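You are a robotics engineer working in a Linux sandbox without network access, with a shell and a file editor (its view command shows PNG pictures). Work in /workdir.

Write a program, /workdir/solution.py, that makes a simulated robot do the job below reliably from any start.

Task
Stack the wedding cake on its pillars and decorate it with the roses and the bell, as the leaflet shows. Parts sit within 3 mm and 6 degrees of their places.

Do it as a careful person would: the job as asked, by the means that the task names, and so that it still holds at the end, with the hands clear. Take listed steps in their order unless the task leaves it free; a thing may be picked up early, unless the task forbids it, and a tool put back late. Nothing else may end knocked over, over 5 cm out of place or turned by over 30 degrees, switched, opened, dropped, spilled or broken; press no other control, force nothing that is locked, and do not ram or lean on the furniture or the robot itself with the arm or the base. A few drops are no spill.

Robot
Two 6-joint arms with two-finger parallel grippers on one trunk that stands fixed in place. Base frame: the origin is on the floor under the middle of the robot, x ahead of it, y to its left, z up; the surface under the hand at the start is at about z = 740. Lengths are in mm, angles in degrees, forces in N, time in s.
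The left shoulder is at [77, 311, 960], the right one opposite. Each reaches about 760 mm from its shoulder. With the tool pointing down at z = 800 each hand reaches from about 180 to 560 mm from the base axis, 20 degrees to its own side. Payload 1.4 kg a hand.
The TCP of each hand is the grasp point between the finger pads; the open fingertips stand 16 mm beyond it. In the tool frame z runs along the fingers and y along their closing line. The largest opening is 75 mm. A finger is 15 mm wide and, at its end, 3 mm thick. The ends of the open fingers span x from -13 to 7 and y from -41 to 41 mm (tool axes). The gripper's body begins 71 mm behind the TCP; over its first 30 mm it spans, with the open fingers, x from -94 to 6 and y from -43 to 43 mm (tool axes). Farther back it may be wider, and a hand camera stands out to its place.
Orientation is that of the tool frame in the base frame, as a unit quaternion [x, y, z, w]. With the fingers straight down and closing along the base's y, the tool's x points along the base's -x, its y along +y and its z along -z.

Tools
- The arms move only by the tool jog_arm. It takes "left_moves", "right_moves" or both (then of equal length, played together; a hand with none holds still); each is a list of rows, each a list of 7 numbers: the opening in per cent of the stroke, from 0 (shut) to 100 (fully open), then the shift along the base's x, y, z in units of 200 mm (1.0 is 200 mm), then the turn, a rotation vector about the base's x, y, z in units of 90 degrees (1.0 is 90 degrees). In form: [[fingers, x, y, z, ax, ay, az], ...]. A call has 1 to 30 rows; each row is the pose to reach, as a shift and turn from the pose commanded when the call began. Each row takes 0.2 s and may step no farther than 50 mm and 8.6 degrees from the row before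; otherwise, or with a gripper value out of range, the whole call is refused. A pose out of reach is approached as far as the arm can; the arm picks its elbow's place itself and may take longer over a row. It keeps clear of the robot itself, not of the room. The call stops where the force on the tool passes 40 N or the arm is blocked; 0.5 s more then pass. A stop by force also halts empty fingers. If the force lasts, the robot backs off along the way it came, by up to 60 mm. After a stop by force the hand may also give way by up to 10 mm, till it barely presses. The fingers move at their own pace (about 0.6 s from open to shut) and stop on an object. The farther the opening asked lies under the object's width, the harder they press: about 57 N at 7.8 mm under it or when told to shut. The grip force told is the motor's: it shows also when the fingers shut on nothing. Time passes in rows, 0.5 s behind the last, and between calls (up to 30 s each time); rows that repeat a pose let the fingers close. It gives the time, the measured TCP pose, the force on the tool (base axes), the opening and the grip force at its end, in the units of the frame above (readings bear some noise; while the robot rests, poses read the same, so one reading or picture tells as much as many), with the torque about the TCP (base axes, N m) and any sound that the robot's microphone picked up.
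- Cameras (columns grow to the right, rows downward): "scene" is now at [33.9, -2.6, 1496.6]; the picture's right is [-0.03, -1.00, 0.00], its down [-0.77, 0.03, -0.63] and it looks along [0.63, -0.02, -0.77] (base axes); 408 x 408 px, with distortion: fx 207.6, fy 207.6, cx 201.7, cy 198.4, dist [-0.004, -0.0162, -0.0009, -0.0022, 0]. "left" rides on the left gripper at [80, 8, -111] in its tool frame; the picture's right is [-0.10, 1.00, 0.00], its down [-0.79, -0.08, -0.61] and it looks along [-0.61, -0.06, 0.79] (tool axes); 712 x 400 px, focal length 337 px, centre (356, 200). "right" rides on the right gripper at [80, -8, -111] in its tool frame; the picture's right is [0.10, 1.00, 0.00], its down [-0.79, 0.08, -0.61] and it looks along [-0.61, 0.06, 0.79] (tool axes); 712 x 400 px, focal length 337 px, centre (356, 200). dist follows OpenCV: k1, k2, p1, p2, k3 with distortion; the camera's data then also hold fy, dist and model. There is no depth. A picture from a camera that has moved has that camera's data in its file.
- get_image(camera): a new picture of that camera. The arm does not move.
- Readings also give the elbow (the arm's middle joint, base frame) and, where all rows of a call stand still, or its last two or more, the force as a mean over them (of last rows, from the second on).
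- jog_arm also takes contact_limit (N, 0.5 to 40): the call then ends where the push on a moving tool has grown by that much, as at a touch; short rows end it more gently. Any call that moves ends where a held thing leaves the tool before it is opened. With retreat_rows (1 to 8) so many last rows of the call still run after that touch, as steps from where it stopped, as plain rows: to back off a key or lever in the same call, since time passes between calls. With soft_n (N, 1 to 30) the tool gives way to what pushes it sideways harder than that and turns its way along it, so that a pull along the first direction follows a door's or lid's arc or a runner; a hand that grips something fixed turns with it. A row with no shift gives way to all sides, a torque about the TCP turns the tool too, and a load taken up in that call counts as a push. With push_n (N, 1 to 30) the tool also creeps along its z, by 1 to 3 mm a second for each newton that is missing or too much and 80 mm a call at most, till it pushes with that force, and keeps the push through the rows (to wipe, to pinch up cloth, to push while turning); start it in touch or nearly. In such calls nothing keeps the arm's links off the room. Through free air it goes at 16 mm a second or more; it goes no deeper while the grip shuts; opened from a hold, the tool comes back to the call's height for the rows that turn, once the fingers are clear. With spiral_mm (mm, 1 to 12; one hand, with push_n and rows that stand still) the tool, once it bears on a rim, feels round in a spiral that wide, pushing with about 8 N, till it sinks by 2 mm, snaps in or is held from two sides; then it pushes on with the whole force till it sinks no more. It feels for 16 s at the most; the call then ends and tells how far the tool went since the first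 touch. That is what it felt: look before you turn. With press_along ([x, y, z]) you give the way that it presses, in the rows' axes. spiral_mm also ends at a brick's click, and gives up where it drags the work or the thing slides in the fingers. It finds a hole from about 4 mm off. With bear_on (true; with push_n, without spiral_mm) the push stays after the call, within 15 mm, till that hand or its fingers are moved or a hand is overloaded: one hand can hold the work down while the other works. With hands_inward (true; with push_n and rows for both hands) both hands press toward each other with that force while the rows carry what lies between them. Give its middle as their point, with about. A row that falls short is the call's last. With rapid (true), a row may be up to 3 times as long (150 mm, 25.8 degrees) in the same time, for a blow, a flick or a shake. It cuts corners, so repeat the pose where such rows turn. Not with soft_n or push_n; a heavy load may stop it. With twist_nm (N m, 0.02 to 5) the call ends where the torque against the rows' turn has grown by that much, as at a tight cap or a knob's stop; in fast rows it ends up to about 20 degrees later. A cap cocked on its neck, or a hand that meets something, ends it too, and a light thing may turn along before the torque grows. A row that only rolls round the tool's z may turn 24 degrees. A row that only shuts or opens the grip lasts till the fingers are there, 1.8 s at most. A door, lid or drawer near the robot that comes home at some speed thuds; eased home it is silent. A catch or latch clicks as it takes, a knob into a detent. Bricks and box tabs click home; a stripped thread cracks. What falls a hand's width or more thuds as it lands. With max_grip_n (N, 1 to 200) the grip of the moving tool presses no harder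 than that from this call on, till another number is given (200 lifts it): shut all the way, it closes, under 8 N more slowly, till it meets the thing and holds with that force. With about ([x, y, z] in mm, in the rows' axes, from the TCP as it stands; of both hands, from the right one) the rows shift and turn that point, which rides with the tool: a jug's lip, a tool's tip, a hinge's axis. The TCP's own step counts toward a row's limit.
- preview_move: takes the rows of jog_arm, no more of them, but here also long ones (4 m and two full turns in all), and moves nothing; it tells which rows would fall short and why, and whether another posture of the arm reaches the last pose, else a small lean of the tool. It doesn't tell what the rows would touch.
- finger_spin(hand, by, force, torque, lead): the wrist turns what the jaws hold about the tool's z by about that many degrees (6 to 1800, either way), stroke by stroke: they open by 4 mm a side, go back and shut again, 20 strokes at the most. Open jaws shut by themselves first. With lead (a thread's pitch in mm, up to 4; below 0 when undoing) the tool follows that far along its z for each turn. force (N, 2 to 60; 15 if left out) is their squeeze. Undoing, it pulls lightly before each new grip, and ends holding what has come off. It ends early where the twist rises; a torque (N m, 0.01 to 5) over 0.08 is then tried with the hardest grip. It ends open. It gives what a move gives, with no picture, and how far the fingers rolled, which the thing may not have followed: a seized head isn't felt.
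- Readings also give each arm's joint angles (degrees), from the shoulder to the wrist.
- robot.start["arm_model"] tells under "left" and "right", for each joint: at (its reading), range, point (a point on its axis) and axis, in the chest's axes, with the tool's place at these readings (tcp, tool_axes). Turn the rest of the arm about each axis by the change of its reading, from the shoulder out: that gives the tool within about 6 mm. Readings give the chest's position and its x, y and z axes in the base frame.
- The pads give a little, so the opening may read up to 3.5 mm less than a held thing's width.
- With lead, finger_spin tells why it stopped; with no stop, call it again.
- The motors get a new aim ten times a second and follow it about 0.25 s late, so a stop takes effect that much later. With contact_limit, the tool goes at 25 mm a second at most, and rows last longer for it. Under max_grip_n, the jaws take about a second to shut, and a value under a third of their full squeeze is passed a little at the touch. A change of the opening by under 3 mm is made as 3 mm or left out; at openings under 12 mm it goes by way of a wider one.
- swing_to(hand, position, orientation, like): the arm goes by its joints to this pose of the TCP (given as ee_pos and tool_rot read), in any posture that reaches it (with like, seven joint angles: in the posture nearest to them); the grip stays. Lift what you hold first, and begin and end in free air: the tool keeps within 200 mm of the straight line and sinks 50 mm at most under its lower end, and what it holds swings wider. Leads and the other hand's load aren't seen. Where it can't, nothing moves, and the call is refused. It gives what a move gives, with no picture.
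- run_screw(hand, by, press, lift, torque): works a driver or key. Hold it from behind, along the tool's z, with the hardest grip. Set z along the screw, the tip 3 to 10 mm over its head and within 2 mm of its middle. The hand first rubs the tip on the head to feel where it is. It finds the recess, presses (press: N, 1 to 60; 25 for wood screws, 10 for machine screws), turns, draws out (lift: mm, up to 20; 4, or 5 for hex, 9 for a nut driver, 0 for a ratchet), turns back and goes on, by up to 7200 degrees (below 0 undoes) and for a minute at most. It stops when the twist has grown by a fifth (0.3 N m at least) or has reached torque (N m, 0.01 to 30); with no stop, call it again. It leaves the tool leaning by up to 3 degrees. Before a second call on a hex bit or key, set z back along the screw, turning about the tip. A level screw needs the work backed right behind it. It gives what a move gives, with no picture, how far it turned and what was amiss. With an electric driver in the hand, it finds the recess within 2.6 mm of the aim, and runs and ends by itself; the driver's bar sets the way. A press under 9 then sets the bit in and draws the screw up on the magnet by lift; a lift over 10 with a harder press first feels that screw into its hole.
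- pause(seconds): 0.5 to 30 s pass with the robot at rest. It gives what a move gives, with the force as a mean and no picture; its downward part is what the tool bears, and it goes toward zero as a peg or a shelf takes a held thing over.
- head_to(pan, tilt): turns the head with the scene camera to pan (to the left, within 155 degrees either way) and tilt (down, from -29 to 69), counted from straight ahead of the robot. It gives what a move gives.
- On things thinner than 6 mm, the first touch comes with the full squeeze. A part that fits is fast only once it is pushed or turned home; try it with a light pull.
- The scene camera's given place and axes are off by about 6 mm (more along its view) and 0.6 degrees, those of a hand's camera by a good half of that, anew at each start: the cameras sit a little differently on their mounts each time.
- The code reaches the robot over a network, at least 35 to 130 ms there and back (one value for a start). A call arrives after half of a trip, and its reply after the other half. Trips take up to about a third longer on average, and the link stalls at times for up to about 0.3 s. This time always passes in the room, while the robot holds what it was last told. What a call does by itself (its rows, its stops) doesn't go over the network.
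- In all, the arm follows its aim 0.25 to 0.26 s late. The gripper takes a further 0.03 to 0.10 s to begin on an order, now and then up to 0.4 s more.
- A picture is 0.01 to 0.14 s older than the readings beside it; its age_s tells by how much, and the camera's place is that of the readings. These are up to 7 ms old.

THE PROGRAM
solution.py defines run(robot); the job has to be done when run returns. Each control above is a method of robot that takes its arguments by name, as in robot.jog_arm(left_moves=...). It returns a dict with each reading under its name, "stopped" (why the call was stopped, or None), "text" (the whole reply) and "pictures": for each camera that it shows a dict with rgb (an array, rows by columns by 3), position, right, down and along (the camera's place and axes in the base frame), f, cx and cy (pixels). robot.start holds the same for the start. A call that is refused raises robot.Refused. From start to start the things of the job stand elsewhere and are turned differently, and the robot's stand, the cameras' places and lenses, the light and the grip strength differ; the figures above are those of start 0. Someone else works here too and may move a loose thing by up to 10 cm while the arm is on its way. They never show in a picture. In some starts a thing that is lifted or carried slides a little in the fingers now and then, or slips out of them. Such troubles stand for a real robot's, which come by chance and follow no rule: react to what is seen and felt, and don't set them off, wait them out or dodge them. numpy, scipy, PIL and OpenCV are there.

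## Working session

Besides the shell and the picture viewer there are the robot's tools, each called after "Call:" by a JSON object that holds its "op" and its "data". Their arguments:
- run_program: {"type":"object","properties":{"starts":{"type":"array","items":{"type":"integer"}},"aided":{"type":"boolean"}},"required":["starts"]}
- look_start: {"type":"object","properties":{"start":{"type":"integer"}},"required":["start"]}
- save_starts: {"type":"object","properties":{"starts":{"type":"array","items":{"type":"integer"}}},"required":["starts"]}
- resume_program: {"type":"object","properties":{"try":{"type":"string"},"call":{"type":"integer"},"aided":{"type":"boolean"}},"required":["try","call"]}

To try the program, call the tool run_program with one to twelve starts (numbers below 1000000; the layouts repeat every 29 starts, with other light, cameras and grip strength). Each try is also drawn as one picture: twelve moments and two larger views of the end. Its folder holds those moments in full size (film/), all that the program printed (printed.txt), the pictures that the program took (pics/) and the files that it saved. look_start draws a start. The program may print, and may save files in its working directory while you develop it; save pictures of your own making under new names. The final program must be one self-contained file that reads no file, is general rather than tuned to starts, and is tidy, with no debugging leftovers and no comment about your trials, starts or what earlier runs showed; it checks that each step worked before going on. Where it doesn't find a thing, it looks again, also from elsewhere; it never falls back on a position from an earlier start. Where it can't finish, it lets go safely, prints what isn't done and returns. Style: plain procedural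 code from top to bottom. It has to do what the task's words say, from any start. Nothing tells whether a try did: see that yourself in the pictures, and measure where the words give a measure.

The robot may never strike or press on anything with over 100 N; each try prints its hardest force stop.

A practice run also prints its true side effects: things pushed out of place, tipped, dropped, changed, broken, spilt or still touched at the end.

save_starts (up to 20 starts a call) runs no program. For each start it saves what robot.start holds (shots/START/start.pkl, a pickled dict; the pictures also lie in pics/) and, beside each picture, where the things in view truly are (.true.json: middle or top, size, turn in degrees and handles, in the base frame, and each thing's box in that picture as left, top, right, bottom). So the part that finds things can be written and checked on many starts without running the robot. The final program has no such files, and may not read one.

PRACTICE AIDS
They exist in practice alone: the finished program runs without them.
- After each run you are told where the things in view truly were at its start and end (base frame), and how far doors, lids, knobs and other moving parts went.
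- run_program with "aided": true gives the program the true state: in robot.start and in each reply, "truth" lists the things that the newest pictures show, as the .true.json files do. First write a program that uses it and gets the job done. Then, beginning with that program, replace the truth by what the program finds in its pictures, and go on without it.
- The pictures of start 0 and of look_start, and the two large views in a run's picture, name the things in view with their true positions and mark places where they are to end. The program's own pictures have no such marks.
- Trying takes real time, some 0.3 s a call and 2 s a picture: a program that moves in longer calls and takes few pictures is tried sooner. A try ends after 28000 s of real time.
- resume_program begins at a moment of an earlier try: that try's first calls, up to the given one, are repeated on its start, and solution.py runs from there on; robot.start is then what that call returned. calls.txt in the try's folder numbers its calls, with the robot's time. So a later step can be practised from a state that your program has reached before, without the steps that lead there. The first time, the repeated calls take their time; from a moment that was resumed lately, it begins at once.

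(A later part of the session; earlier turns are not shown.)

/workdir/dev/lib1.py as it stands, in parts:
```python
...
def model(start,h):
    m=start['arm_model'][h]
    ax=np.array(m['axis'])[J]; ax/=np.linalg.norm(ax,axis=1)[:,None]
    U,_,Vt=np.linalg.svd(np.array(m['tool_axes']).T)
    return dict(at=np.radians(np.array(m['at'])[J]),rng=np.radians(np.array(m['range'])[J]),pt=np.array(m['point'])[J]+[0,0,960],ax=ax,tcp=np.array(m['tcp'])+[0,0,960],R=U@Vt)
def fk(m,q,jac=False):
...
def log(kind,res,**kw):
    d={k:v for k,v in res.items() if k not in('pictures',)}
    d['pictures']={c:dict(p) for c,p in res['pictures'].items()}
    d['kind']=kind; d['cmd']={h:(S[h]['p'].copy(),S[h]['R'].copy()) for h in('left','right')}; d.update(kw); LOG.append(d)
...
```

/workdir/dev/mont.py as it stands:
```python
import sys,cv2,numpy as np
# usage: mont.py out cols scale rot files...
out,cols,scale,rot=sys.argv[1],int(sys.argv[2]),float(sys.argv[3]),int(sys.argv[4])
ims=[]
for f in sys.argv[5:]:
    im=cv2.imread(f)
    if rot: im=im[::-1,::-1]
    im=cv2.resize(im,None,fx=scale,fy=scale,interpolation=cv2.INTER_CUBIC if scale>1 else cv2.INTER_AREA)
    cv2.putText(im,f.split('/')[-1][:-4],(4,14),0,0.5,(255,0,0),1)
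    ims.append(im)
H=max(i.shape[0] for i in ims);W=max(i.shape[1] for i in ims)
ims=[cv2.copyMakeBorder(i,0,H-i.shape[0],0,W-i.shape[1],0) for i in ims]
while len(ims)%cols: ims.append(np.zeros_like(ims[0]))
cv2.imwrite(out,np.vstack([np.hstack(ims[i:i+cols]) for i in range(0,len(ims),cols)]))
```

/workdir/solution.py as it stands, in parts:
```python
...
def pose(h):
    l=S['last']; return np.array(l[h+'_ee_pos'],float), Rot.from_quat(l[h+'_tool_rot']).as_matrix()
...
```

```bash
cd /workdir && cat > dev/an_n.py <<'EOF'
import sys,pickle; sys.path.insert(0,'dev')
from lib1 import *
np.set_printoptions(suppress=True,linewidth=200,precision=3)
for run in('005_start0','005_start29'):
  D=pickle.load(open(f'runs/{run}/log.pkl','rb'))
  for h in('right','left'):
    m=model(D['start'],h); A=[];B=[];C=[];W=[]
    for l in D['log']:
        if l['kind']=='pic' and h in l['pictures']:
            p=l['pictures'][h]; L=l['last']; R=Rot.from_quat(L[h+'_tool_rot']).as_matrix(); Rc=np.c_[p['right'],p['down'],p['along']]
            A.append(R.T@(p['position']-L[h+'_ee_pos'])); W.append((R.T@Rc).ravel())
            pp,RR=fk(m,np.radians(np.array(L[h+'_joint angles'])[J])); B.append(pp-L[h+'_ee_pos']); C.append(RR.T@(p['position']-pp))
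    print(run,h,np.mean(A,0),np.std(A,0),'fk-read',np.mean(B,0),np.std(B,0),'cam-fk',np.std(C,0)); print(np.mean(W,0).round(4),np.std(W,0).max())
ims=[]
for s in (0,1,2,5):
    d=pickle.load(open(f'shots/{s}/start.pkl','rb'))
    r=[]
    for h in('left','right'):
        im=d['pictures'][h]['rgb'][:,:,::-1]
        r+= [cv2.resize(im[130:210,x:x+70],None,fx=4,fy=4,interpolation=cv2.INTER_NEAREST) for x in(225,415)]
    ims.append(np.hstack(r))
cv2.imwrite('tmp/m.png',np.vstack(ims[:3]))
EOF
python3 dev/an_n.py
```

```text
005_start0 right [  80.343   -7.598 -111.34 ] [0.316 0.229 0.232] fk-read [ 0.028  0.062 -0.042] [0.237 0.245 0.301] cam-fk [0.425 0.223 0.197]
[ 0.097 -0.787 -0.609  0.995  0.076  0.06  -0.001 -0.612  0.791] 0.0009249604925387003
005_start0 left [  80.363    8.719 -110.822] [0.549 0.373 0.19 ] fk-read [ 0.009 -0.05   0.014] [0.189 0.197 0.28 ] cam-fk [0.589 0.401 0.273]
[-0.098 -0.787 -0.609  0.995 -0.077 -0.06   0.    -0.612  0.791] 0.0011978410490950503
005_start29 right [  80.458   -8.133 -111.354] [0.253 0.18  0.148] fk-read [ 0.084 -0.034  0.105] [0.283 0.207 0.36 ] cam-fk [0.209 0.175 0.247]
[ 0.098 -0.787 -0.609  0.995  0.077  0.06  -0.001 -0.612  0.791] 0.0011564399884315697
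005_start29 left [  80.842    7.24  -110.9  ] [0.384 0.324 0.15 ] fk-read [ 0.084 -0.017  0.024] [0.2   0.263 0.238] cam-fk [0.495 0.411 0.169]
[-0.097 -0.787 -0.609  0.995 -0.077 -0.059 -0.    -0.612  0.791] 0.001030846596574412
```

View /workdir/tmp/m.png

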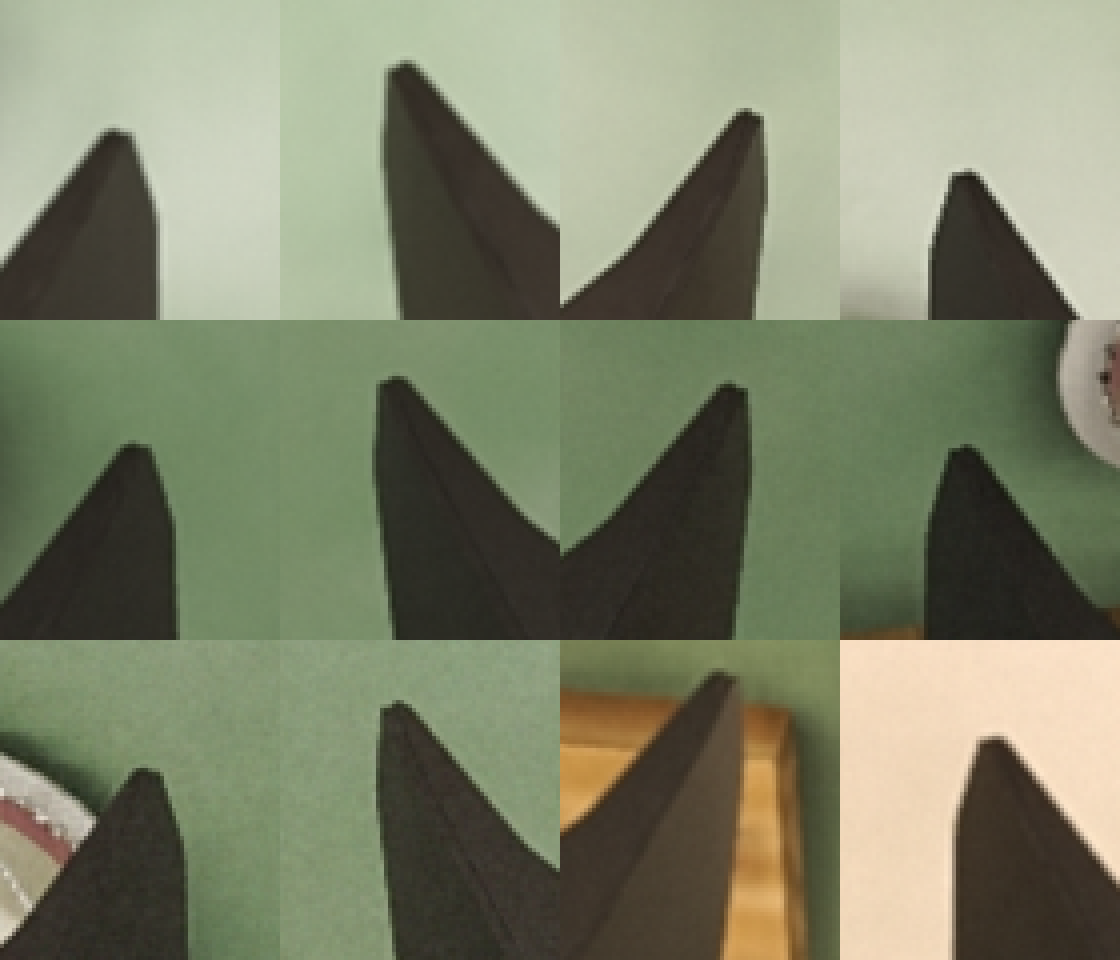

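```bash
cd /workdir && cat > dev/an_tip.py <<'EOF'
import sys,pickle; sys.path.insert(0,'dev')
from lib1 import *
np.set_printoptions(suppress=True,linewidth=200,precision=2)
def tips(g):
    out=[]
    for x0 in (215,395):
        w=g[115:235,x0:x0+105]
        dark=np.percentile(w[-25:],25); 
        n,lab=cv2.connectedComponents((w<dark+30).astype(np.uint8))
        ids=np.bincount(lab[-1][lab[-1]>0]).argmax()
        ys,xs=np.nonzero(lab==ids); y=ys.min(); x=int(round(xs[ys<=y+1].mean()))
        pt=w[y-6:y+12,x-12:x+13]; bg=np.median(pt[:4]); fg=np.median(pt[10:14,11:14])
        a=np.clip((bg-pt)/(bg-fg),0,1); big=cv2.resize(a,None,fx=8,fy=8,interpolation=cv2.INTER_CUBIC)>0.5
        yy,xx=np.nonzero(big); k=np.argsort(yy,kind='stable')[:64*16]
        out.append([(xx[k].mean()+.5)/8-.5+x-12+x0,(yy[k].mean()+.5)/8-.5+y-6+115])
    return np.array(out)
def mount(h):
    s=1 if h=='left' else -1
    U,_,Vt=np.linalg.svd(np.array([[-.0975*s,-.787,-.609],[.995,-.0768*s,-.0597*s],[0,-.612,.791]])); return np.array([80.5,7.9*s,-111.1]),U@Vt
def solve(T,h,half=38.3):
    t,R=mount(h); rays=np.c_[(T-[355.5,199.5])/336.7,[1,1]]@R.T
    A=[];b=[]
    for r,y in zip(rays,(-half,half)):
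        r=r/np.linalg.norm(r); P=np.eye(3)-np.outer(r,r); A.append(P); b.append(P@[0,y,0])
    c,res,_,_=np.linalg.lstsq(np.vstack(A),np.concatenate(b),rcond=None)
    return t-c,np.sqrt(res[0])
if __name__=='__main__':
  for h in('left','right'):
    E=[]
    for s in range(20):
        d=pickle.load(open(f'shots/{s}/start.pkl','rb'))
        try: T=tips(d['pictures'][h]['rgb'].astype(np.float32).max(2))
        except Exception as e: continue
        c,r=solve(T,h); 
        if r<1.2: E.append(c)
        if s<10: print(h,s,T.ravel(),c,r.round(2),d[h+'_width'])
    print(len(E),np.mean(E,0),np.median(E,0),np.std(E,0))
  for run in('005_start0','005_start29'):
    D=pickle.load(open(f'runs/{run}/log.pkl','rb'))
    for h in('right','left'):
        G=[l['pictures'][h]['rgb'].astype(np.float32).max(2) for l in D['log'] if l['kind']=='pic' and h in l['pictures']]
        print(run,h,solve(tips(np.median(G,0)),h),np.std([solve(tips(g),h)[0] for g in G[:4]],0))
EOF
python3 dev/an_tip.py
```

```text
left 0 [253.3  163.48 445.85 146.77] [13.46 -1.69  4.91] 0.08 75.0
left 1 [258.08 161.82 443.44 145.28] [11.32 -1.48  9.81] 0.19 75.1
left 3 [258.61 170.01 430.88 155.94] [ 3.08 -5.05 16.39] 0.13 75.1
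left 4 [267.85 166.6  447.74 151.02] [ 7.07  1.06 12.3 ] 0.11 75.0
left 5 [263.37 165.6  444.06 149.65] [ 8.02 -0.58 11.96] 0.18 75.0
left 7 [260.73 167.55 436.16 153.57] [ 5.09 -3.17 14.84] 0.25 75.0
left 8 [256.7  178.36 436.74 164.02] [ 3.59 -3.98  8.8 ] 0.15 75.0
left 9 [256.69 160.54 451.37 143.92] [14.86  0.22  4.45] 0.02 75.1
17 [ 8.5  -0.76 10.3 ] [ 8.02 -0.58 10.67] [3.6  2.15 3.07]
right 0 [271.2  158.72 445.93 173.86] [ 2.65  1.68 13.82] 0.18 75.0
right 1 [267.05 147.02 445.7  162.56] [ 8.09  0.19 14.14] 0.09 75.1
right 2 [264.57 138.7  453.04 155.32] [14.46  0.57  9.48] 0.08 74.9
right 3 [271.21 148.22 446.4  162.74] [ 6.53  1.39 16.42] 0.13 75.1
right 5 [265.63 149.07 458.43 165.59] [12.89  1.98  4.23] 0.04 75.0
right 6 [268.55 145.3  451.62 161.98] [10.43  1.52 11.28] 0.29 74.9
right 7 [258.48 147.02 445.58 161.21] [11.29 -1.91  8.85] 0.51 75.0
right 8 [267.86 151.31 447.57 165.8 ] [ 7.3   0.83 12.46] 0.21 75.0
right 9 [267.69 151.25 442.32 166.31] [ 4.97 -0.11 15.99] 0.09 75.1
17 [ 8.11  0.84 11.5 ] [ 7.54  0.83 12.46] [3.02 1.27 4.08]
005_start0 right (array([ 2.63,  1.68, 13.71]), np.float64(0.1209895684345122)) [1.15 0.3  1.15]
005_start0 left (array([13.4 , -1.69,  4.9 ]), np.float64(0.06442136404215552)) [1.85 0.62 2.47]
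005_start29 right (array([ 5.61, -0.99, 13.33]), np.float64(0.4232742938994909)) [3.17 0.11 3.83]
005_start29 left (array([ 7.26, -1.04, 12.14]), np.float64(0.1536972733665796)) [0.56 0.07 0.88]
numpy/_core/fromnumeric.py:3860: RuntimeWarning: Mean of empty slice.
  return _methods._mean(a, axis=axis, dtype=dtype,
numpy/_core/_methods.py:144: RuntimeWarning: invalid value encountered in divide
  ret = ret.dtype.type(ret / rcount)
```

```bash
cd /workdir && cat > dev/core.py <<'EOF'
import cv2
import numpy as np
from scipy.optimize import least_squares
from scipy.spatial.transform import Rotation

TABLE = 740.0
UP = np.array([0.0, 0.0, 1.0])
JOINTS = [0, 1, 3, 4, 5, 6]
FINGER_TIP = np.array([5.8, 39.2, 14.6])
BOTTOM_TOP = 816.5
PILLAR_HOLES = [(32.5, 32.5), (32.5, -32.5), (-32.5, -32.5), (-32.5, 32.5)]
ROSE_HOLES = [(-80 * np.cos(a), 80 * np.sin(a)) for a in np.radians([80, 48, 16, -16, -48, -80])]
BOTTOM_HOLES = np.array([(x, y, 0.0) for x, y in PILLAR_HOLES + ROSE_HOLES])


class Failed(Exception):
    """A step could not be done."""


def turn(vector):
    return cv2.Rodrigues(np.asarray(vector, float))[0]


def turn_of(matrix):
    return Rotation.from_matrix(matrix).as_rotvec()


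def spin(degrees):
    return turn([0, 0, np.radians(degrees)])


def tidy(matrix):
    u, _, vt = np.linalg.svd(matrix)
    return u @ vt


def attitude(heading, pitch, roll=0.0):
    """Tool axes: fingers down, swung forward by pitch, rolled about themselves, facing heading."""
    return spin(heading) @ turn([0, np.radians(180 - pitch), 0]) @ spin(roll)


def norm(vector):
    return float(np.linalg.norm(vector))


# ---------------------------------------------------------------- arm model

def new_arm(robot, side):
    model = robot.start["arm_model"][side]
    chest = np.array(robot.start["chest position"], float)
    axes = np.array(model["axis"])[JOINTS]
    s = 1 if side == "left" else -1
    arm = {
        "robot": robot, "side": side, "sign": s,
        "zero": np.radians(np.array(model["at"])[JOINTS]),
        "range": np.radians(np.array(model["range"])[JOINTS]),
        "points": np.array(model["point"])[JOINTS] + chest,
        "axes": axes / np.linalg.norm(axes, axis=1)[:, None],
        "tcp": np.array(model["tcp"]) + chest,
        "tool": tidy(np.array(model["tool_axes"]).T),
        "mount": np.array([80.5, 7.9 * s, -111.1]),
        "mount_axes": tidy(np.array([[-0.0975 * s, -0.787, -0.609], [0.995, -0.0768 * s, -0.0597 * s], [0, -0.612, 0.791]])),
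        "lens": np.array([80.5, 7.9 * s, -111.1]),
        "errors": np.r_[np.zeros(6), 0, 0.05, 0, 0.45, 0.6, 0.4, np.zeros(3)],
        "opening": 75.0,
    }
    take_reading(arm, robot.start)
    arm["aim"] = arm["read"]
    return arm


def take_reading(arm, reply):
    side = arm["side"]
    arm["read"] = (np.array(reply[side + "_ee_pos"], float), Rotation.from_quat(reply[side + "_tool_rot"]).as_matrix())
    arm["q"] = np.radians(np.array(reply[side + "_joint angles"])[JOINTS])
    arm["width"] = reply[side + "_width"]
    arm["force"] = np.array(reply[side + "_force"], float)


def chain(arm, q):
    """Tool place and axes, and each joint's axis and point, at joint angles q."""
    rot, shift, axes, points = np.eye(3), np.zeros(3), [], []
    for axis, point, angle in zip(arm["axes"], arm["points"], q - arm["zero"]):
        axes.append(rot @ axis)
        points.append(rot @ point + shift)
        step = turn(axis * angle)
        shift = rot @ (point - step @ point) + shift
        rot = rot @ step
    return rot @ arm["tcp"] + shift, rot @ arm["tool"], np.array(axes), np.array(points)


def solve(arm, place, rot, start=None, margin=2.5):
    """Joint angles for a tool pose, or None where it is out of reach."""
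    q = (arm["q"] if start is None else start).copy()
    low, high = arm["range"][:, 0] + np.radians(margin), arm["range"][:, 1] - np.radians(margin)
    for _ in range(50):
        p, r, axes, points = chain(arm, q)
        miss = np.r_[place - p, 200 * turn_of(rot @ r.T)]
        if norm(miss) < 0.05:
            return q
        jac = np.vstack([np.cross(axes, p - points).T, 200 * axes.T])
        step = np.linalg.solve(jac.T @ jac + 25 * np.eye(6), jac.T @ miss)
        q = np.clip(q + step * min(1, 0.4 / np.abs(step).max()), low, high)
    return None


def error_terms(arm, q):
    """How the joints' offsets and their flex under gravity shift and turn the tool."""
    p, r, axes, points = chain(arm, q)
    masses = [(1.5, (points[1] + points[2]) / 2), (1.0, (points[2] + points[3]) / 2),
              (0.45, points[4]), (0.4, points[5]), (0.75, p + r @ [-35, 0, -95])]
    torque = np.array([sum(axes[i] @ np.cross(at - points[i], -0.00981 * kg * UP) for kg, at in masses[max(i - 1, 0):])
                       for i in range(6)])
    jac = np.radians(np.vstack([np.cross(axes, p - points).T, axes.T]))
    return np.hstack([jac, jac * torque])


def true_pose(arm, read=None, terms=None, errors=None):
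    place, rot = arm["read"] if read is None else read
    terms = error_terms(arm, arm["q"]) if terms is None else terms
    off = terms @ (arm["errors"] if errors is None else errors)[:12]
    return place + off[:3], turn(off[3:]) @ rot


def to_reading(arm, place, rot):
    """The reading, and its joint angles, at which the tool truly has this pose."""
    q = solve(arm, place, rot, margin=0)
    if q is None:
        return None
    off = error_terms(arm, q) @ arm["errors"][:12]
    place, rot = place - off[:3], turn(-off[3:]) @ rot
    q = solve(arm, place, rot, q)
    return None if q is None else (place, rot, q)


# ---------------------------------------------------------------- moving

def play(arm, poses, **options):
    """Send the tool through these poses, one a row. Returns why it stopped, or None."""
    for first in range(0, len(poses), 30):
        part = poses[first:first + 30]
        place, rot = arm["aim"]
        rows = [[arm["opening"] / 0.75, *((p - place) / 200), *(turn_of(r @ rot.T) / (np.pi / 2))] for p, r in part]
        reply = arm["robot"].jog_arm(**{arm["side"] + "_moves": np.array(rows).tolist()}, **options)
        take_reading(arm, reply)
        arm["aim"] = part[-1]
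        if reply["stopped"] or norm(arm["aim"][0] - arm["read"][0]) > 25:
            arm["aim"] = arm["read"]
            return reply["stopped"] or "fell short"
    return None


def line(start, end, step):
    (p0, r0), (p1, r1) = start, end
    swing = turn_of(r1 @ r0.T)
    count = int(max(1, np.ceil(norm(p1 - p0) / step), np.ceil(np.degrees(norm(swing)) / min(7, step / 2))))
    return [(p0 + (p1 - p0) * k / count, turn(swing * k / count) @ r0) for k in range(1, count + 1)]


def move(arm, place, rot, step=30.0, **options):
    """Straight move to a true pose."""
    goal = to_reading(arm, np.asarray(place, float), rot)
    if goal is None:
        raise Failed("the %s arm cannot reach %s" % (arm["side"], np.round(place)))
    poses = line(arm["aim"], goal[:2], step)
    return play(arm, poses + poses[-1:], **options)


def travel(arm, place, rot, step=35.0):
    """Move by the joints to a true pose, sinking on the way no lower than the lower end."""
    goal = to_reading(arm, np.asarray(place, float), rot)
    if goal is None:
        raise Failed("the %s arm cannot reach %s" % (arm["side"], np.round(place)))
    start = solve(arm, *arm["aim"], margin=0)
    start = arm["q"] if start is None else start
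    floor = min(arm["aim"][0][2], goal[0][2])
    poses, last = [], arm["aim"]
    for share in np.linspace(0, 1, 121)[1:]:
        p, r = chain(arm, start + (goal[2] - start) * (1 - np.cos(np.pi * share)) / 2)[:2]
        p[2] = max(p[2], floor)
        if share == 1 or norm(p - last[0]) > step * min(1, 0.3 + 2 * share, 2.3 - 2 * share) or np.degrees(norm(turn_of(r @ last[1].T))) > 5.5:
            poses += line(last, (p, r), 48)
            last = (p, r)
    return play(arm, poses + poses[-1:])


def shift(arm, by, step=10.0, **options):
    poses = line(arm["aim"], (arm["aim"][0] + by, arm["aim"][1]), step)
    return play(arm, poses + poses[-1:], **options)


def set_fingers(arm, opening, rows=3, **options):
    arm["opening"] = opening
    return play(arm, [arm["aim"]] * rows, **options)


# ---------------------------------------------------------------- cameras

def look(arm):
    """A picture of the hand's camera with the true poses of tool and camera."""
    picture = arm["robot"].get_image(camera=arm["side"])["pictures"][arm["side"]]
    rot = tidy(np.c_[picture["right"], picture["down"], picture["along"]]) @ arm["mount_axes"].T
    view = {"rgb": picture["rgb"].astype(np.float32), "f": picture["f"],
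            "middle": np.array([picture["cx"], picture["cy"]]) - 0.5,
            "read": (picture["position"] - rot @ arm["mount"], rot), "terms": error_terms(arm, arm["q"])}
    return placed(arm, view, arm["errors"])


def placed(arm, view, errors):
    place, rot = true_pose(arm, view["read"], view["terms"], errors)
    return dict(view, tool=(place, rot), at=place + rot @ arm["lens"], axes=rot @ arm["mount_axes"] @ turn(np.radians(errors[12:])))


def project(view, points):
    local = (np.asarray(points, float) - view["at"]) @ view["axes"]
    return local[..., :2] / local[..., 2:] * view["f"] + view["middle"]


def rays(view, pixels):
    flat = (np.asarray(pixels, float) - view["middle"]) / view["f"]
    return np.concatenate([flat, np.ones_like(flat[..., :1])], axis=-1) @ view["axes"].T


def on_level(view, pixels, height):
    ray = rays(view, pixels)
    return view["at"] + ray * (height - view["at"][2]) / ray[..., 2:]


def dark_spots(view):
    """Middles of small dark spots on an even, bright ground."""
    grey = view["rgb"].mean(2)
    ground = cv2.morphologyEx(cv2.GaussianBlur(grey, (0, 0), 1), cv2.MORPH_CLOSE, np.ones((33, 33)))
    count, labels, boxes, _ = cv2.connectedComponentsWithStats((grey < 0.72 * ground).astype(np.uint8))
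    spots = []
    for i in range(1, count):
        x, y, w, h, area = boxes[i]
        if area < max(10, 0.55 * w * h) or max(w, h) > 32 or min(x, y) < 5 or x + w + 5 > grey.shape[1] or y + h + 5 > grey.shape[0]:
            continue
        window = np.s_[y - 5:y + h + 5, x - 5:x + w + 5]
        spot = (labels[window] == i).astype(np.uint8)
        ring = grey[window][cv2.dilate(spot, np.ones((9, 9))) > cv2.dilate(spot, np.ones((5, 5)))]
        if ring.mean() < 110 or ring.std() > 0.06 * ring.mean():
            continue
        weight = np.clip((0.85 - grey[window] / ring.mean()) / 0.25, 0, 1) * cv2.dilate(spot, np.ones((5, 5)))
        moments = cv2.moments(weight.astype(np.float32))
        spots.append((x - 5 + moments["m10"] / moments["m00"], y - 5 + moments["m01"] / moments["m00"]))
    return np.array(spots).reshape(-1, 2)


def match(found, pattern, near, yaw, reach, swing, slack=3.5):
    """Pair found points (x, y) with a rigid pattern lying near the given place and yaw."""
    found = np.asarray(found)[:, 0] + 1j * np.asarray(found)[:, 1]
    pattern = pattern[:, 0] + 1j * pattern[:, 1]
    best, best_score = None, 0
    for i, j in zip(*np.triu_indices(len(found), 1)):
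        for a, b in zip(*np.nonzero(~np.eye(len(pattern), dtype=bool))):
            factor = (found[j] - found[i]) / (pattern[b] - pattern[a])
            middle = found[i] - factor * pattern[a]
            away, turned = abs(middle - complex(*near[:2])), abs(np.angle(factor * np.exp(-1j * np.radians(yaw)), deg=True))
            if abs(abs(factor) - 1) > 0.1 or away > reach or turned > swing:
                continue
            gaps = np.abs(found[:, None] - middle - factor * pattern)
            score = np.clip(1.5 - gaps.min(0) / slack, 0, 1).sum() - 0.2 * (away / reach + turned / swing)
            if score > best_score:
                best_score = score
                best = ([(gaps[:, k].argmin(), k) for k in range(len(pattern)) if gaps[:, k].min() < 1.5 * slack],
                        np.array([middle.real, middle.imag]), np.angle(factor, deg=True))
    return best


def finger_tips(bright):
    """Where the tips of the two open fingers show in a picture."""
    tips = []
    for left in (215, 395):
        window = bright[115:235, left:left + 105]
        _, labels = cv2.connectedComponents((window < np.percentile(window[-25:], 25) + 30).astype(np.uint8))
        rows, columns = np.nonzero(labels == np.bincount(labels[-1][labels[-1] > 0]).argmax())
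        y, x = rows.min() + 115, int(round(columns[rows <= rows.min() + 1].mean())) + left
        patch = bright[y - 6:y + 12, x - 12:x + 13]
        level = (np.median(patch[:4]) + np.median(patch[10:14, 11:14])) / 2
        rows, columns = np.nonzero(cv2.resize(patch, None, fx=8, fy=8, interpolation=cv2.INTER_CUBIC) < level)
        tips.append(((columns[:1024].mean() + 0.5) / 8 + x - 12.5, (rows[:1024].mean() + 0.5) / 8 + y - 6.5))
    return np.array(tips)


def find_lens(arm, views):
    """The camera's place on the gripper, from where it sees the open fingertips."""
    tips = finger_tips(np.median([view["rgb"].max(2) for view in views], axis=0))
    lines = rays(dict(views[0], axes=arm["mount_axes"]), tips)
    across = [np.eye(3) - np.outer(ray, ray) / (ray @ ray) for ray in lines]
    ends = [FINGER_TIP * [1, -1, 1], FINGER_TIP]
    arm["lens"] = np.linalg.solve(across[0] + across[1], across[0] @ ends[0] + across[1] @ ends[1])
EOF
cat > dev/dbg.py <<'EOF'


# ======== dev logging
import pickle
np.set_printoptions(suppress=True, linewidth=200, precision=2)
LOG = []
_look, _play = look, play
def look(arm, tag=None):
    v = _look(arm)
    LOG.append(dict(kind='view', side=arm['side'], tag=tag, width=arm['width'], lens=arm['lens'].copy(), view=dict(v, rgb=v['rgb'].astype(np.uint8))))
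    return v
def play(arm, poses, **o):
    r = _play(arm, poses, **o)
    LOG.append(dict(kind='play', side=arm['side'], aim=poses[-1], read=arm['read'], q=arm['q'], force=arm['force'], width=arm['width'], stop=r))
    if r: print('STOP', arm['side'], r)
    return r
def save(**k):
    pickle.dump(dict(log=LOG, **k), open('log.pkl', 'wb'))
def show(arm, t=''):
    p, r = true_pose(arm)
    print(t, arm['side'], 'true', p.round(1), 'lag', (arm['read'][0] - arm['aim'][0]).round(1), np.degrees(turn_of(arm['read'][1] @ arm['aim'][1].T)).round(1), 'F', arm['force'], 'w', arm['width'], 'q', np.degrees(arm['q']).round())
def truth(robot):
    return robot.get_image(camera='scene').get('truth')
EOF
cat > dev/cal.py <<'EOF'


def calibrate(arms, cake, yaw):
    """Fit both arms' errors to pictures of the bottom tier's holes. Returns the tier's place and yaw."""
    sightings = []
    for arm in arms:
        s, views = arm["sign"], []
        set_fingers(arm, 75, rows=1)
        for x, y, z, heading, pitch in [(-20, 90, 950, -70, 15), (0, 50, 880, -65, 35), (-30, 20, 920, -30, 12), (-10, 0, 875, 0, 22), (-60, 30, 910, 10, 10)]:
            place = np.array([cake[0] + x, cake[1] + s * y, z])
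            pitch = next(p for p in range(pitch, 60, 4) if to_reading(arm, place, attitude(s * heading, p)))
            travel(arm, place, attitude(s * heading, pitch))
            views.append(look(arm))
        travel(arm, [300, s * 330, 980], attitude(0, 10))
        find_lens(arm, views)
        for view in views:
            view = placed(arm, view, arm["errors"])
            spots = dark_spots(view)
            pairing = match(on_level(view, spots, BOTTOM_TOP), BOTTOM_HOLES, cake, yaw, 60, 40)
            if pairing and len(pairing[0]) >= 4:
                seen, holes = np.array(pairing[0]).T
                sightings.append((arms.index(arm), view, spots[seen], holes))
    prior = np.r_[arms[0]["errors"], arms[1]["errors"], cake[:2], yaw]
    spread = np.r_[np.tile(np.r_[[0.6, 1, 1, 1, 1, 2], 0.01, 0.04, 0.05, 0.2, 0.4, 0.4, [0.3] * 3], 2), 5, 5, 3]
    play_spread = np.r_[0.7, 0.7, 0.3, np.radians([0.1, 0.1, 0.25])]

    def misfit(x):
        values = prior + x[:33] * spread
        holes = BOTTOM_HOLES @ spin(values[32]).T + [values[30], values[31], BOTTOM_TOP]
        parts = [x]
        for (k, view, spots, which), loose in zip(sightings, x[33:].reshape(-1, 6) * play_spread):
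            view = placed(arms[k], view, values[15 * k:15 * k + 15])
            view = dict(view, at=view["at"] + loose[:3], axes=turn(loose[3:]) @ view["axes"])
            parts.append((project(view, holes[which]) - spots).ravel() / 0.3)
        return np.concatenate(parts)

    fit = least_squares(misfit, np.zeros(33 + 6 * len(sightings)), loss="soft_l1", f_scale=2, max_nfev=15)
    values = prior + fit.x[:33] * spread
    arms[0]["errors"], arms[1]["errors"] = values[:15], values[15:30]
    print("cal", [(s[0], len(s[3])) for s in sightings], fit.cost, values[30:], "\n", values[:15], arms[0]["lens"], "\n", values[15:30], arms[1]["lens"])
    return np.array([values[30], values[31], BOTTOM_TOP]), values[32]
EOF
cat dev/core.py dev/cal.py dev/dbg.py > solution.py; cat >> solution.py <<'EOF'
def run(robot):
    L,R=new_arm(robot,'left'),new_arm(robot,'right')
    try:
        cake,yaw=calibrate([R,L],np.array([407.,-27]),0)
        # finger tips at other openings
        for w in (40,12): set_fingers(R,w); look(R,'w%d'%w)
        # low views of the tiers' feet
        travel(L,[330,420,850],attitude(-70,45)); set_fingers(L,75)
        travel(L,[345,350,800],attitude(-80,75,90)); show(L); look(L,'feet')
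        travel(L,[330,420,900],attitude(-70,45))
        # pillar
        set_fingers(L,40)
        travel(L,[590,255,890],attitude(0,25)); look(L,'rack')
        move(L,[599,255,850],attitude(0,25)); look(L,'rack')
        move(L,[599,255,832],attitude(0,25),10); show(L); look(L,'rack')
        set_fingers(L,0,6,max_grip_n=20); show(L); look(L,'grip')
        shift(L,[0,0,70]); show(L); look(L,'held')
        travel(L,[400,120,960],attitude(-30,25)); show(L); look(L,'held')
        set_fingers(R,75)
        for p,a in (([400,-20,970],attitude(90,45)),([430,20,960],attitude(100,55)),([330,20,1000],attitude(55,50))):
            try: travel(R,p,a); look(R,'side')
            except Failed as e: print(e)
        travel(R,[450,-250,900],attitude(0,10))
        set_fingers(R,48)
        move(R,[502,-348,830],attitude(0,10)); look(R,'roses')
        move(R,[502,-348,790],attitude(0,10),10); show(R); look(R,'roses')
        set_fingers(R,0,6,max_grip_n=12); show(R); look(R,'grip')
        shift(R,[0,0,70]); show(R); look(R,'held')
        travel(L,[400,200,980],attitude(-60,45))
        travel(R,[400,-20,900],attitude(0,10)); look(R,'held')
        travel(R,[400,20,940],attitude(0,20)); 
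        travel(L,[400,140,970],attitude(-80,45)); look(L,'side')
    finally:
        save()
EOF
```

```text
(no output)
```

Call:
{"op": "run_program", "data": {"starts": [0], "aided": true}}

```text
start 0: the program crashed; ended at 16 s after 12 calls; force stops 0; side effects: none; picture: runs/006_start0/film.png
truly, at the start (base frame, mm): bottom tier middle [407.0, -27.0, 778.0], turned -91.0 degrees; middle tier middle [357.0, 212.0, 773.0], turned -93.0 degrees; top tier middle [365.0, -219.0, 768.0], turned -110.0 degrees; bell topper middle [486.0, -406.0, 778.0], turned -105.0 degrees; tall pillar middle [593.0, 307.0, 793.0], turned -83.0 degrees; short pillar middle [539.0, 300.0, 788.0], turned -83.0 degrees; tall pillar middle [599.0, 255.0, 793.0], turned -83.0 degrees; short pillar middle [546.0, 248.0, 788.0], turned -83.0 degrees; tall pillar middle [606.0, 204.0, 793.0], turned -83.0 degrees; short pillar middle [552.0, 197.0, 788.0], turned -83.0 degrees; tall pillar middle [612.0, 152.0, 793.0], turned -83.0 degrees; short pillar middle [559.0, 145.0, 788.0], turned -83.0 degrees; rose pick middle [575.0, -306.0, 770.0], turned -105.0 degrees; rose pick middle [502.0, -348.0, 770.0], turned -105.0 degrees; rose pick middle [533.0, -232.0, 770.0], turned -105.0 degrees; rose pick middle [560.0, -364.0, 770.0], turned -105.0 degrees
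truly, at the end (base frame, mm): bottom tier middle [407.0, -27.0, 778.0], turned -91.0 degrees; middle tier middle [357.0, 212.0, 773.0], turned -93.0 degrees; top tier middle [365.0, -219.0, 768.0], turned -110.0 degrees; bell topper middle [486.0, -406.0, 778.0], turned -105.0 degrees; tall pillar middle [593.0, 307.0, 793.0], turned -83.0 degrees; short pillar middle [539.0, 300.0, 788.0], turned -83.0 degrees; tall pillar middle [599.0, 255.0, 793.0], turned -83.0 degrees; short pillar middle [546.0, 248.0, 788.0], turned -83.0 degrees; tall pillar middle [606.0, 204.0, 793.0], turned -83.0 degrees; short pillar middle [552.0, 197.0, 788.0], turned -83.0 degrees; tall pillar middle [612.0, 152.0, 793.0], turned -83.0 degrees; short pillar middle [559.0, 145.0, 788.0], turned -83.0 degrees; rose pick middle [575.0, -306.0, 770.0], turned -105.0 degrees; rose pick middle [502.0, -348.0, 770.0], turned -105.0 degrees; rose pick middle [533.0, -232.0, 770.0], turned -105.0 degrees; rose pick middle [560.0, -364.0, 770.0], turned -105.0 degrees
Traceback (most recent call last):
  File "solution.py", line 360, in run
    cake,yaw=calibrate([R,L],np.array([407.,-27]),0)
             ~~~~~~~~~^^^^^^^^^^^^^^^^^^^^^^^^^^^^^^
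  File "solution.py", line 310, in calibrate
    spots = dark_spots(view)
  File "solution.py", line 246, in dark_spots
    spots.append((x - 5 + moments["m10"] / moments["m00"], y - 5 + moments["m01"] / moments["m00"]))
                          ~~~~~~~~~~~~~~~^~~~~~~~~~~~~~~~
ZeroDivisionError: float division by zero
```

```bash
cd /workdir && python3 - <<'EOF'
for f in('dev/core.py','solution.py'):
    s=open(f).read()
    s=s.replace('''        spots.append((x - 5 + moments''','''        if moments["m00"] > 6:
            spots.append((x - 5 + moments''')
    open(f,'w').write(s)
EOF
```

```text
(no output)
```

Call:
{"op": "run_program", "data": {"starts": [0], "aided": true}}

```text
start 0: the program crashed; ended at 37 s after 28 calls; force stops 0; side effects: none; picture: runs/007_start0/film.png
truly, at the start (base frame, mm): bottom tier middle [407.0, -27.0, 778.0], turned -91.0 degrees; middle tier middle [357.0, 212.0, 773.0], turned -93.0 degrees; top tier middle [365.0, -219.0, 768.0], turned -110.0 degrees; bell topper middle [486.0, -406.0, 778.0], turned -105.0 degrees; tall pillar middle [593.0, 307.0, 793.0], turned -83.0 degrees; short pillar middle [539.0, 300.0, 788.0], turned -83.0 degrees; tall pillar middle [599.0, 255.0, 793.0], turned -83.0 degrees; short pillar middle [546.0, 248.0, 788.0], turned -83.0 degrees; tall pillar middle [606.0, 204.0, 793.0], turned -83.0 degrees; short pillar middle [552.0, 197.0, 788.0], turned -83.0 degrees; tall pillar middle [612.0, 152.0, 793.0], turned -83.0 degrees; short pillar middle [559.0, 145.0, 788.0], turned -83.0 degrees; rose pick middle [575.0, -306.0, 770.0], turned -105.0 degrees; rose pick middle [502.0, -348.0, 770.0], turned -105.0 degrees; rose pick middle [533.0, -232.0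, 770.0], turned -105.0 degrees; rose pick middle [560.0, -364.0, 770.0], turned -105.0 degrees
truly, at the end (base frame, mm): bottom tier middle [357.0, 2.0, 778.0], turned -91.0 degrees; middle tier middle [357.0, 212.0, 773.0], turned -93.0 degrees; top tier middle [365.0, -219.0, 768.0], turned -110.0 degrees; bell topper middle [486.0, -406.0, 778.0], turned -105.0 degrees; tall pillar middle [593.0, 307.0, 793.0], turned -83.0 degrees; short pillar middle [539.0, 300.0, 788.0], turned -83.0 degrees; tall pillar middle [599.0, 255.0, 793.0], turned -83.0 degrees; short pillar middle [546.0, 248.0, 788.0], turned -83.0 degrees; tall pillar middle [606.0, 204.0, 793.0], turned -83.0 degrees; short pillar middle [552.0, 197.0, 788.0], turned -83.0 degrees; tall pillar middle [612.0, 152.0, 793.0], turned -83.0 degrees; short pillar middle [559.0, 145.0, 788.0], turned -83.0 degrees; rose pick middle [575.0, -306.0, 770.0], turned -105.0 degrees; rose pick middle [502.0, -348.0, 770.0], turned -105.0 degrees; rose pick middle [533.0, -232.0, 770.0], turned -105.0 degrees; rose pick middle [560.0, -364.0, 770.0], turned -105.0 degrees
cal [(0, 8), (0, 10), (1, 7), (1, 6), (1, 6)] 2219.146617531787 [370.68  -9.74   3.56] 
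 [-1.84  1.91 -2.68  2.24 -3.37 -5.14 -0.    0.07 -0.04  0.23  0.96  0.4  -0.3   0.24  0.16] [  85.44   -9.8  -113.13] 
 [-0.42  2.22 -2.52 -0.18  0.39  5.23 -0.    0.07 -0.03  0.36  0.69  0.4  -0.36  0.12 -0.02] [  74.59    9.73 -104.53]
Traceback (most recent call last):
  File "solution.py", line 365, in run
    travel(L,[330,420,850],attitude(-70,45)); set_fingers(L,75)
    ~~~~~~^^^^^^^^^^^^^^^^^^^^^^^^^^^^^^^^^^
  File "solution.py", line 173, in travel
    raise Failed("the %s arm cannot reach %s" % (arm["side"], np.round(place)))
<run_path>.Failed: the left arm cannot reach [330 420 850]
```

```bash
cd /workdir && python3 dev/mont.py tmp/m.png 5 0.42 1 $(ls runs/007_start0/pics/*right.png | tail -n +2) $(ls runs/007_start0/pics/*left.png | tail -n +2); cat > dev/ld.py <<'EOF'
import sys,pickle
import numpy as np
np.set_printoptions(suppress=True,linewidth=200,precision=2)
def load(run): return pickle.load(open(f'/workdir/runs/{run}/log.pkl','rb'))
class Fake:
    def __init__(s,n=0): s.start=pickle.load(open(f'/workdir/shots/{n}/start.pkl','rb'))
EOF
python3 -c "
import sys; sys.path.insert(0,'dev')
from ld import *
for l in load('007_start0')['log']:
    if l['kind']=='play': print(l['side'],l['read'][0],l['force'],l['stop'])"
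```

```text
right [ 257.5 -470.   984.3] [-0.2 -0.1  0.8] None
right [ 387.4 -118.6  952.9] [-2.4 -0.8 -1.2] None
right [409.2 -74.7 883.1] [ 1.7  0.9 -0.3] None
right [377.9 -47.3 924. ] [-1.9 -1.3 -0.5] None
right [398.8 -26.7 881.2] [-0.3 -1.9  0.4] None
right [348.7 -56.3 910.1] [ 1.6  0.5 -0.7] None
right [ 302.6 -330.   980.9] [ 2.3 -0.1  0.3] None
left [268.3 458.8 984.6] [ 0.4 -0.1 -0.2] None
left [387.8  64.3 954.6] [-0.4  1.  -0.2] None
left [408.2  20.5 882. ] [ 1.6 -2.   0. ] None
left [378.4  -7.4 926.2] [-2.   2.7 -1.2] None
left [400.  -28.  882.3] [ 2.5 -3.2  2.8] None
left [348.5   1.7 910.4] [ 1.2 -1.6  0.3] None
left [302.8 330.1 982. ] [ 2.4 -0.8  0.6] None
right [ 301.4 -330.2  980.7] [ 1.1 -0.2  1.5] None
right [ 301.4 -330.1  980.7] [ 0.8 -0.4  1.3] None
```

View /workdir/tmp/m.png

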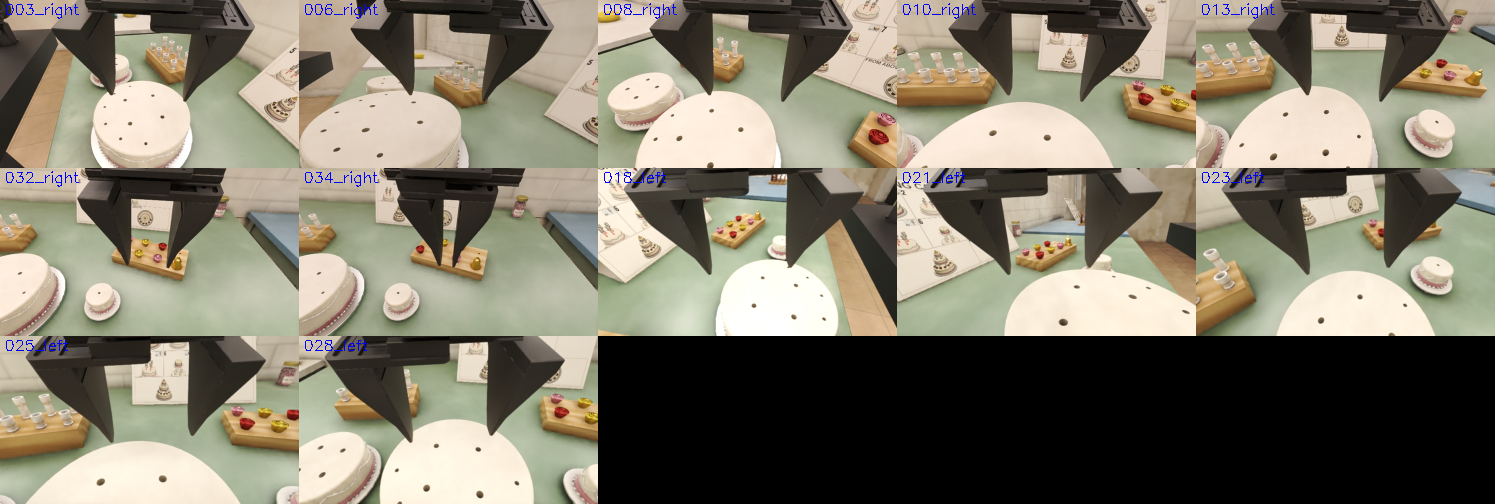

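```bash
cd /workdir && python3 - <<'EOF'
s=open('dev/cal.py').read()
s=s.replace("[(-20, 90, 950, -70, 15), (0, 50, 880, -65, 35), (-30, 20, 920, -30, 12), (-10, 0, 875, 0, 22), (-60, 30, 910, 10, 10)]","[(-20, 90, 950, -70, 15), (-30, 80, 885, -65, 30), (-50, 30, 920, -30, 10), (-60, 0, 880, 0, 18), (-80, 30, 910, 15, 5)]")
s=s.replace('''    arms[0]["errors"], arms[1]["errors"] = values[:15], values[15:30]
''','''    if fit.cost > 100:
        print("bad", fit.cost)
        return None
    arms[0]["errors"], arms[1]["errors"] = values[:15], values[15:30]
''')
open('dev/cal.py','w').write(s)
s=open('dev/dbg.py').read()
s+='''def thing(robot, name):
    return [t for t in truth(robot) if t['name'] == name][0]
def dev_start(robot):
    L, R = new_arm(robot, 'left'), new_arm(robot, 'right')
    travel(R, [300, -400, 980], attitude(0, 10))
    for _ in range(2):
        t = thing(robot, 'bottom tier')
        r = calibrate([R, L], np.array(t['centre'][:2]), t['yaw'] + 90)
        if r: return L, R, r[0], r[1]
def tr(arm, p, a, tag=None):
    try:
        travel(arm, p, a); show(arm)
        if tag: return look(arm, tag)
    except Failed as e: print(e)
'''
open('dev/dbg.py','w').write(s)
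EOF
cat dev/core.py dev/cal.py dev/dbg.py > solution.py; cat >> solution.py <<'EOF'
def run(robot):
    try:
        L,R,cake,yaw=dev_start(robot)
        # pillar
        set_fingers(L,40)
        travel(L,[590,255,890],attitude(0,25)); look(L,'rack')
        move(L,[599,255,850],attitude(0,25)); look(L,'rack')
        move(L,[599,255,832],attitude(0,25),10); show(L); look(L,'rack')
        set_fingers(L,0,6,max_grip_n=20); show(L); look(L,'grip')
        shift(L,[0,0,70]); show(L); look(L,'held')
        travel(L,[400,120,960],attitude(-30,25)); show(L); look(L,'held')
        set_fingers(R,75)
        for p,a in (([400,-20,970],attitude(90,45)),([420,20,930],attitude(90,55)),([330,20,1000],attitude(55,50))):
            tr(R,p,a,'side')
        travel(R,[450,-250,900],attitude(0,10))
        set_fingers(R,48)
        move(R,[502,-348,830],attitude(0,10)); look(R,'roses')
        move(R,[502,-348,790],attitude(0,10),10); show(R); look(R,'roses')
        set_fingers(R,0,6,max_grip_n=12); show(R); look(R,'grip')
        shift(R,[0,0,70]); show(R); look(R,'held')
        travel(L,[400,250,980],attitude(-60,45))
        travel(R,[400,-20,900],attitude(0,10)); look(R,'held')
        travel(R,[400,20,940],attitude(0,20)); 
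        tr(L,[400,140,970],attitude(-75,45),'side')
        tr(L,[370,130,960],attitude(-60,50),'side')
    finally:
        save()
EOF
```

```text
(no output)
```

Call:
{"op": "run_program", "data": {"starts": [0], "aided": true}}

```text
start 0: the program ran to its end; ended at 88 s after 64 calls; force stops 0; side effects: wc tall1 is still touched; wc rose1 is still touched; picture: runs/008_start0/film.png
truly, at the start (base frame, mm): bottom tier middle [407.0, -27.0, 778.0], turned -91.0 degrees; middle tier middle [357.0, 212.0, 773.0], turned -93.0 degrees; top tier middle [365.0, -219.0, 768.0], turned -110.0 degrees; bell topper middle [486.0, -406.0, 778.0], turned -105.0 degrees; tall pillar middle [593.0, 307.0, 793.0], turned -83.0 degrees; short pillar middle [539.0, 300.0, 788.0], turned -83.0 degrees; tall pillar middle [599.0, 255.0, 793.0], turned -83.0 degrees; short pillar middle [546.0, 248.0, 788.0], turned -83.0 degrees; tall pillar middle [606.0, 204.0, 793.0], turned -83.0 degrees; short pillar middle [552.0, 197.0, 788.0], turned -83.0 degrees; tall pillar middle [612.0, 152.0, 793.0], turned -83.0 degrees; short pillar middle [559.0, 145.0, 788.0], turned -83.0 degrees; rose pick middle [575.0, -306.0, 770.0], turned -105.0 degrees; rose pick middle [502.0, -348.0, 770.0], turned -105.0 degrees; rose pick middle [533.0, -232.0, 770.0], turned -105.0 degrees; rose pick middle [560.0, -364.0, 770.0], turned -105.0 degrees
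truly, at the end (base frame, mm): bottom tier middle [407.0, -27.0, 778.0], turned -91.0 degrees; middle tier middle [357.0, 212.0, 773.0], turned -93.0 degrees; top tier middle [365.0, -219.0, 768.0], turned -110.0 degrees; bell topper middle [486.0, -406.0, 778.0], turned -105.0 degrees; tall pillar middle [593.0, 307.0, 793.0], turned -83.0 degrees; short pillar middle [539.0, 300.0, 788.0], turned -83.0 degrees; tall pillar middle [379.0, 118.0, 918.0], turned -136.0 degrees; short pillar middle [546.0, 248.0, 788.0], turned -83.0 degrees; tall pillar middle [606.0, 204.0, 793.0], turned -83.0 degrees; short pillar middle [552.0, 197.0, 788.0], turned -83.0 degrees; tall pillar middle [612.0, 152.0, 793.0], turned -83.0 degrees; short pillar middle [559.0, 145.0, 788.0], turned -83.0 degrees; rose pick middle [575.0, -306.0, 770.0], turned -105.0 degrees; rose pick middle [403.0, 17.0, 914.0], turned -107.0 degrees; rose pick middle [533.0, -232.0, 770.0], turned -105.0 degrees; rose pick middle [559.0, -364.0, 770.0], turned -105.0 degrees
cal [(0, 9), (0, 8), (0, 9), (0, 10), (0, 9), (1, 9), (1, 8), (1, 9), (1, 10), (1, 9)] 13.749246306626912 [408.83 -26.77  -0.91] 
 [ 0.08 -0.53  0.12 -0.63  0.83  1.66 -0.    0.07 -0.    0.34  0.55  0.4   0.2  -0.1   0.05] [  85.52   -9.76 -113.15] 
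 [-0.69  0.21 -0.3   0.64 -0.26  1.2   0.    0.05 -0.01  0.4   0.46  0.4  -0.17  0.09 -0.04] [  74.46    9.82 -104.11]
 left true [600.3 255.8 836.4] lag [1.2 0.7 4.6] [-0.1 -0.4  0. ] F [ 2.2 -0.3  1.4] w 40.0 q [ 6. 52. 62. 39. 92.  3.]
 left true [599.4 256.  832.3] lag [0.3 0.9 0.5] [-0.1 -0.1 -0.1] F [ 0.3 -0.5  1.2] w 18.2 q [ 6. 52. 62. 39. 92.  3.]
 left true [599.3 255.8 897.8] lag [-0.5  0.8 -4.1] [ 0.   0.2 -0.1] F [-0.9  0.8 -1.4] w 18.2 q [ 6. 51. 49. 54. 92.  3.]
 left true [400.8 120.6 957.8] lag [ 0.8  0.6 -2.1] [0.2 0.4 0.2] F [ 3.6 -0.6  1.6] w 18.2 q [28. 11. 98. 45. 89. -3.]
 right true [398.7 -23.4 969.5] lag [-1.4 -3.3 -0.5] [-0.5  0.4 -0.4] F [-2.4 -1.2  0.4] w 75.0 q [ 29.  19.  90.  45.  51. -53.]
 right true [421.3  18.9 933.7] lag [ 1.2 -1.   3.8] [-0.1 -0.6  0. ] F [5.6 1.6 1.4] w 75.0 q [ 30.  25.  96.  24.  44. -47.]
 right true [330.5  19.8 998.4] lag [ 0.5 -0.2 -1.6] [-0.   0.1  0.1] F [ 0.9 -0.4  0.5] w 75.0 q [ 48.  -1. 113.  18.  84.  -6.]
 right true [ 502.4 -348.   793.9] lag [0.4 0.  3.9] [-0.2 -0.2 -0.4] F [0.  0.5 1.4] w 47.9 q [-6. 47. 80. 43. 88. -7.]
 right true [ 501.7 -347.7  791.1] lag [-0.3  0.3  1.1] [-0.1 -0.  -0. ] F [1.1 1.  0.4] w 26.0 q [-6. 47. 80. 43. 88. -7.]
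 right true [ 500.2 -347.6  855.6] lag [-2.2  0.4 -4.5] [-0.   0.5 -0. ] F [-0.3  0.4 -1.4] w 26.0 q [-6. 43. 73. 55. 88. -7.]
 left true [398.  141.5 969.5] lag [-2.   1.4 -0.4] [-0.1  0.1 -0.1] F [-2.5  0.1 -1.5] w 17.9 q [ 14.   4. 108.  41.  52. -54.]
 left true [370.3 131.7 959.6] lag [ 0.3  1.7 -0.3] [ 0.   0.3 -0.3] F [ 1.9 -0.8 -0.3] w 17.9 q [ 18.  -9. 127.  20.  59. -32.]
```

```bash
cd /workdir && cat > dev/views.py <<'EOF'
import sys; sys.path.insert(0,'/workdir/dev')
from ld import *
import cv2
# views.py run cols scale tagregex [first last] 
import re
run,cols,scale,rx=sys.argv[1],int(sys.argv[2]),float(sys.argv[3]),sys.argv[4]
V=[(i,l) for i,l in enumerate([l for l in load(run)['log'] if l['kind']=='view']) if re.search(rx,'%s %s'%(l['side'],l['tag']))]
if len(sys.argv)>5: V=[v for v in V if int(sys.argv[5])<=v[0]<=int(sys.argv[6])]
ims=[]
for i,l in V:
    im=l['view']['rgb'][::-1,::-1,::-1].copy()
    im=cv2.resize(im,None,fx=scale,fy=scale,interpolation=cv2.INTER_CUBIC if scale>1 else cv2.INTER_AREA)
    cv2.putText(im,'%d %s %s'%(i,l['side'],l['tag']),(4,14),0,0.5,(255,0,0),1); ims.append(im)
while len(ims)%cols: ims.append(np.zeros_like(ims[0]))
cv2.imwrite('/workdir/tmp/m.png',np.vstack([np.hstack(ims[i:i+cols]) for i in range(0,len(ims),cols)]))
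EOF
python3 dev/views.py 008_start0 2 1 'grip|held|side' 13 30
```

```text
(no output)
```

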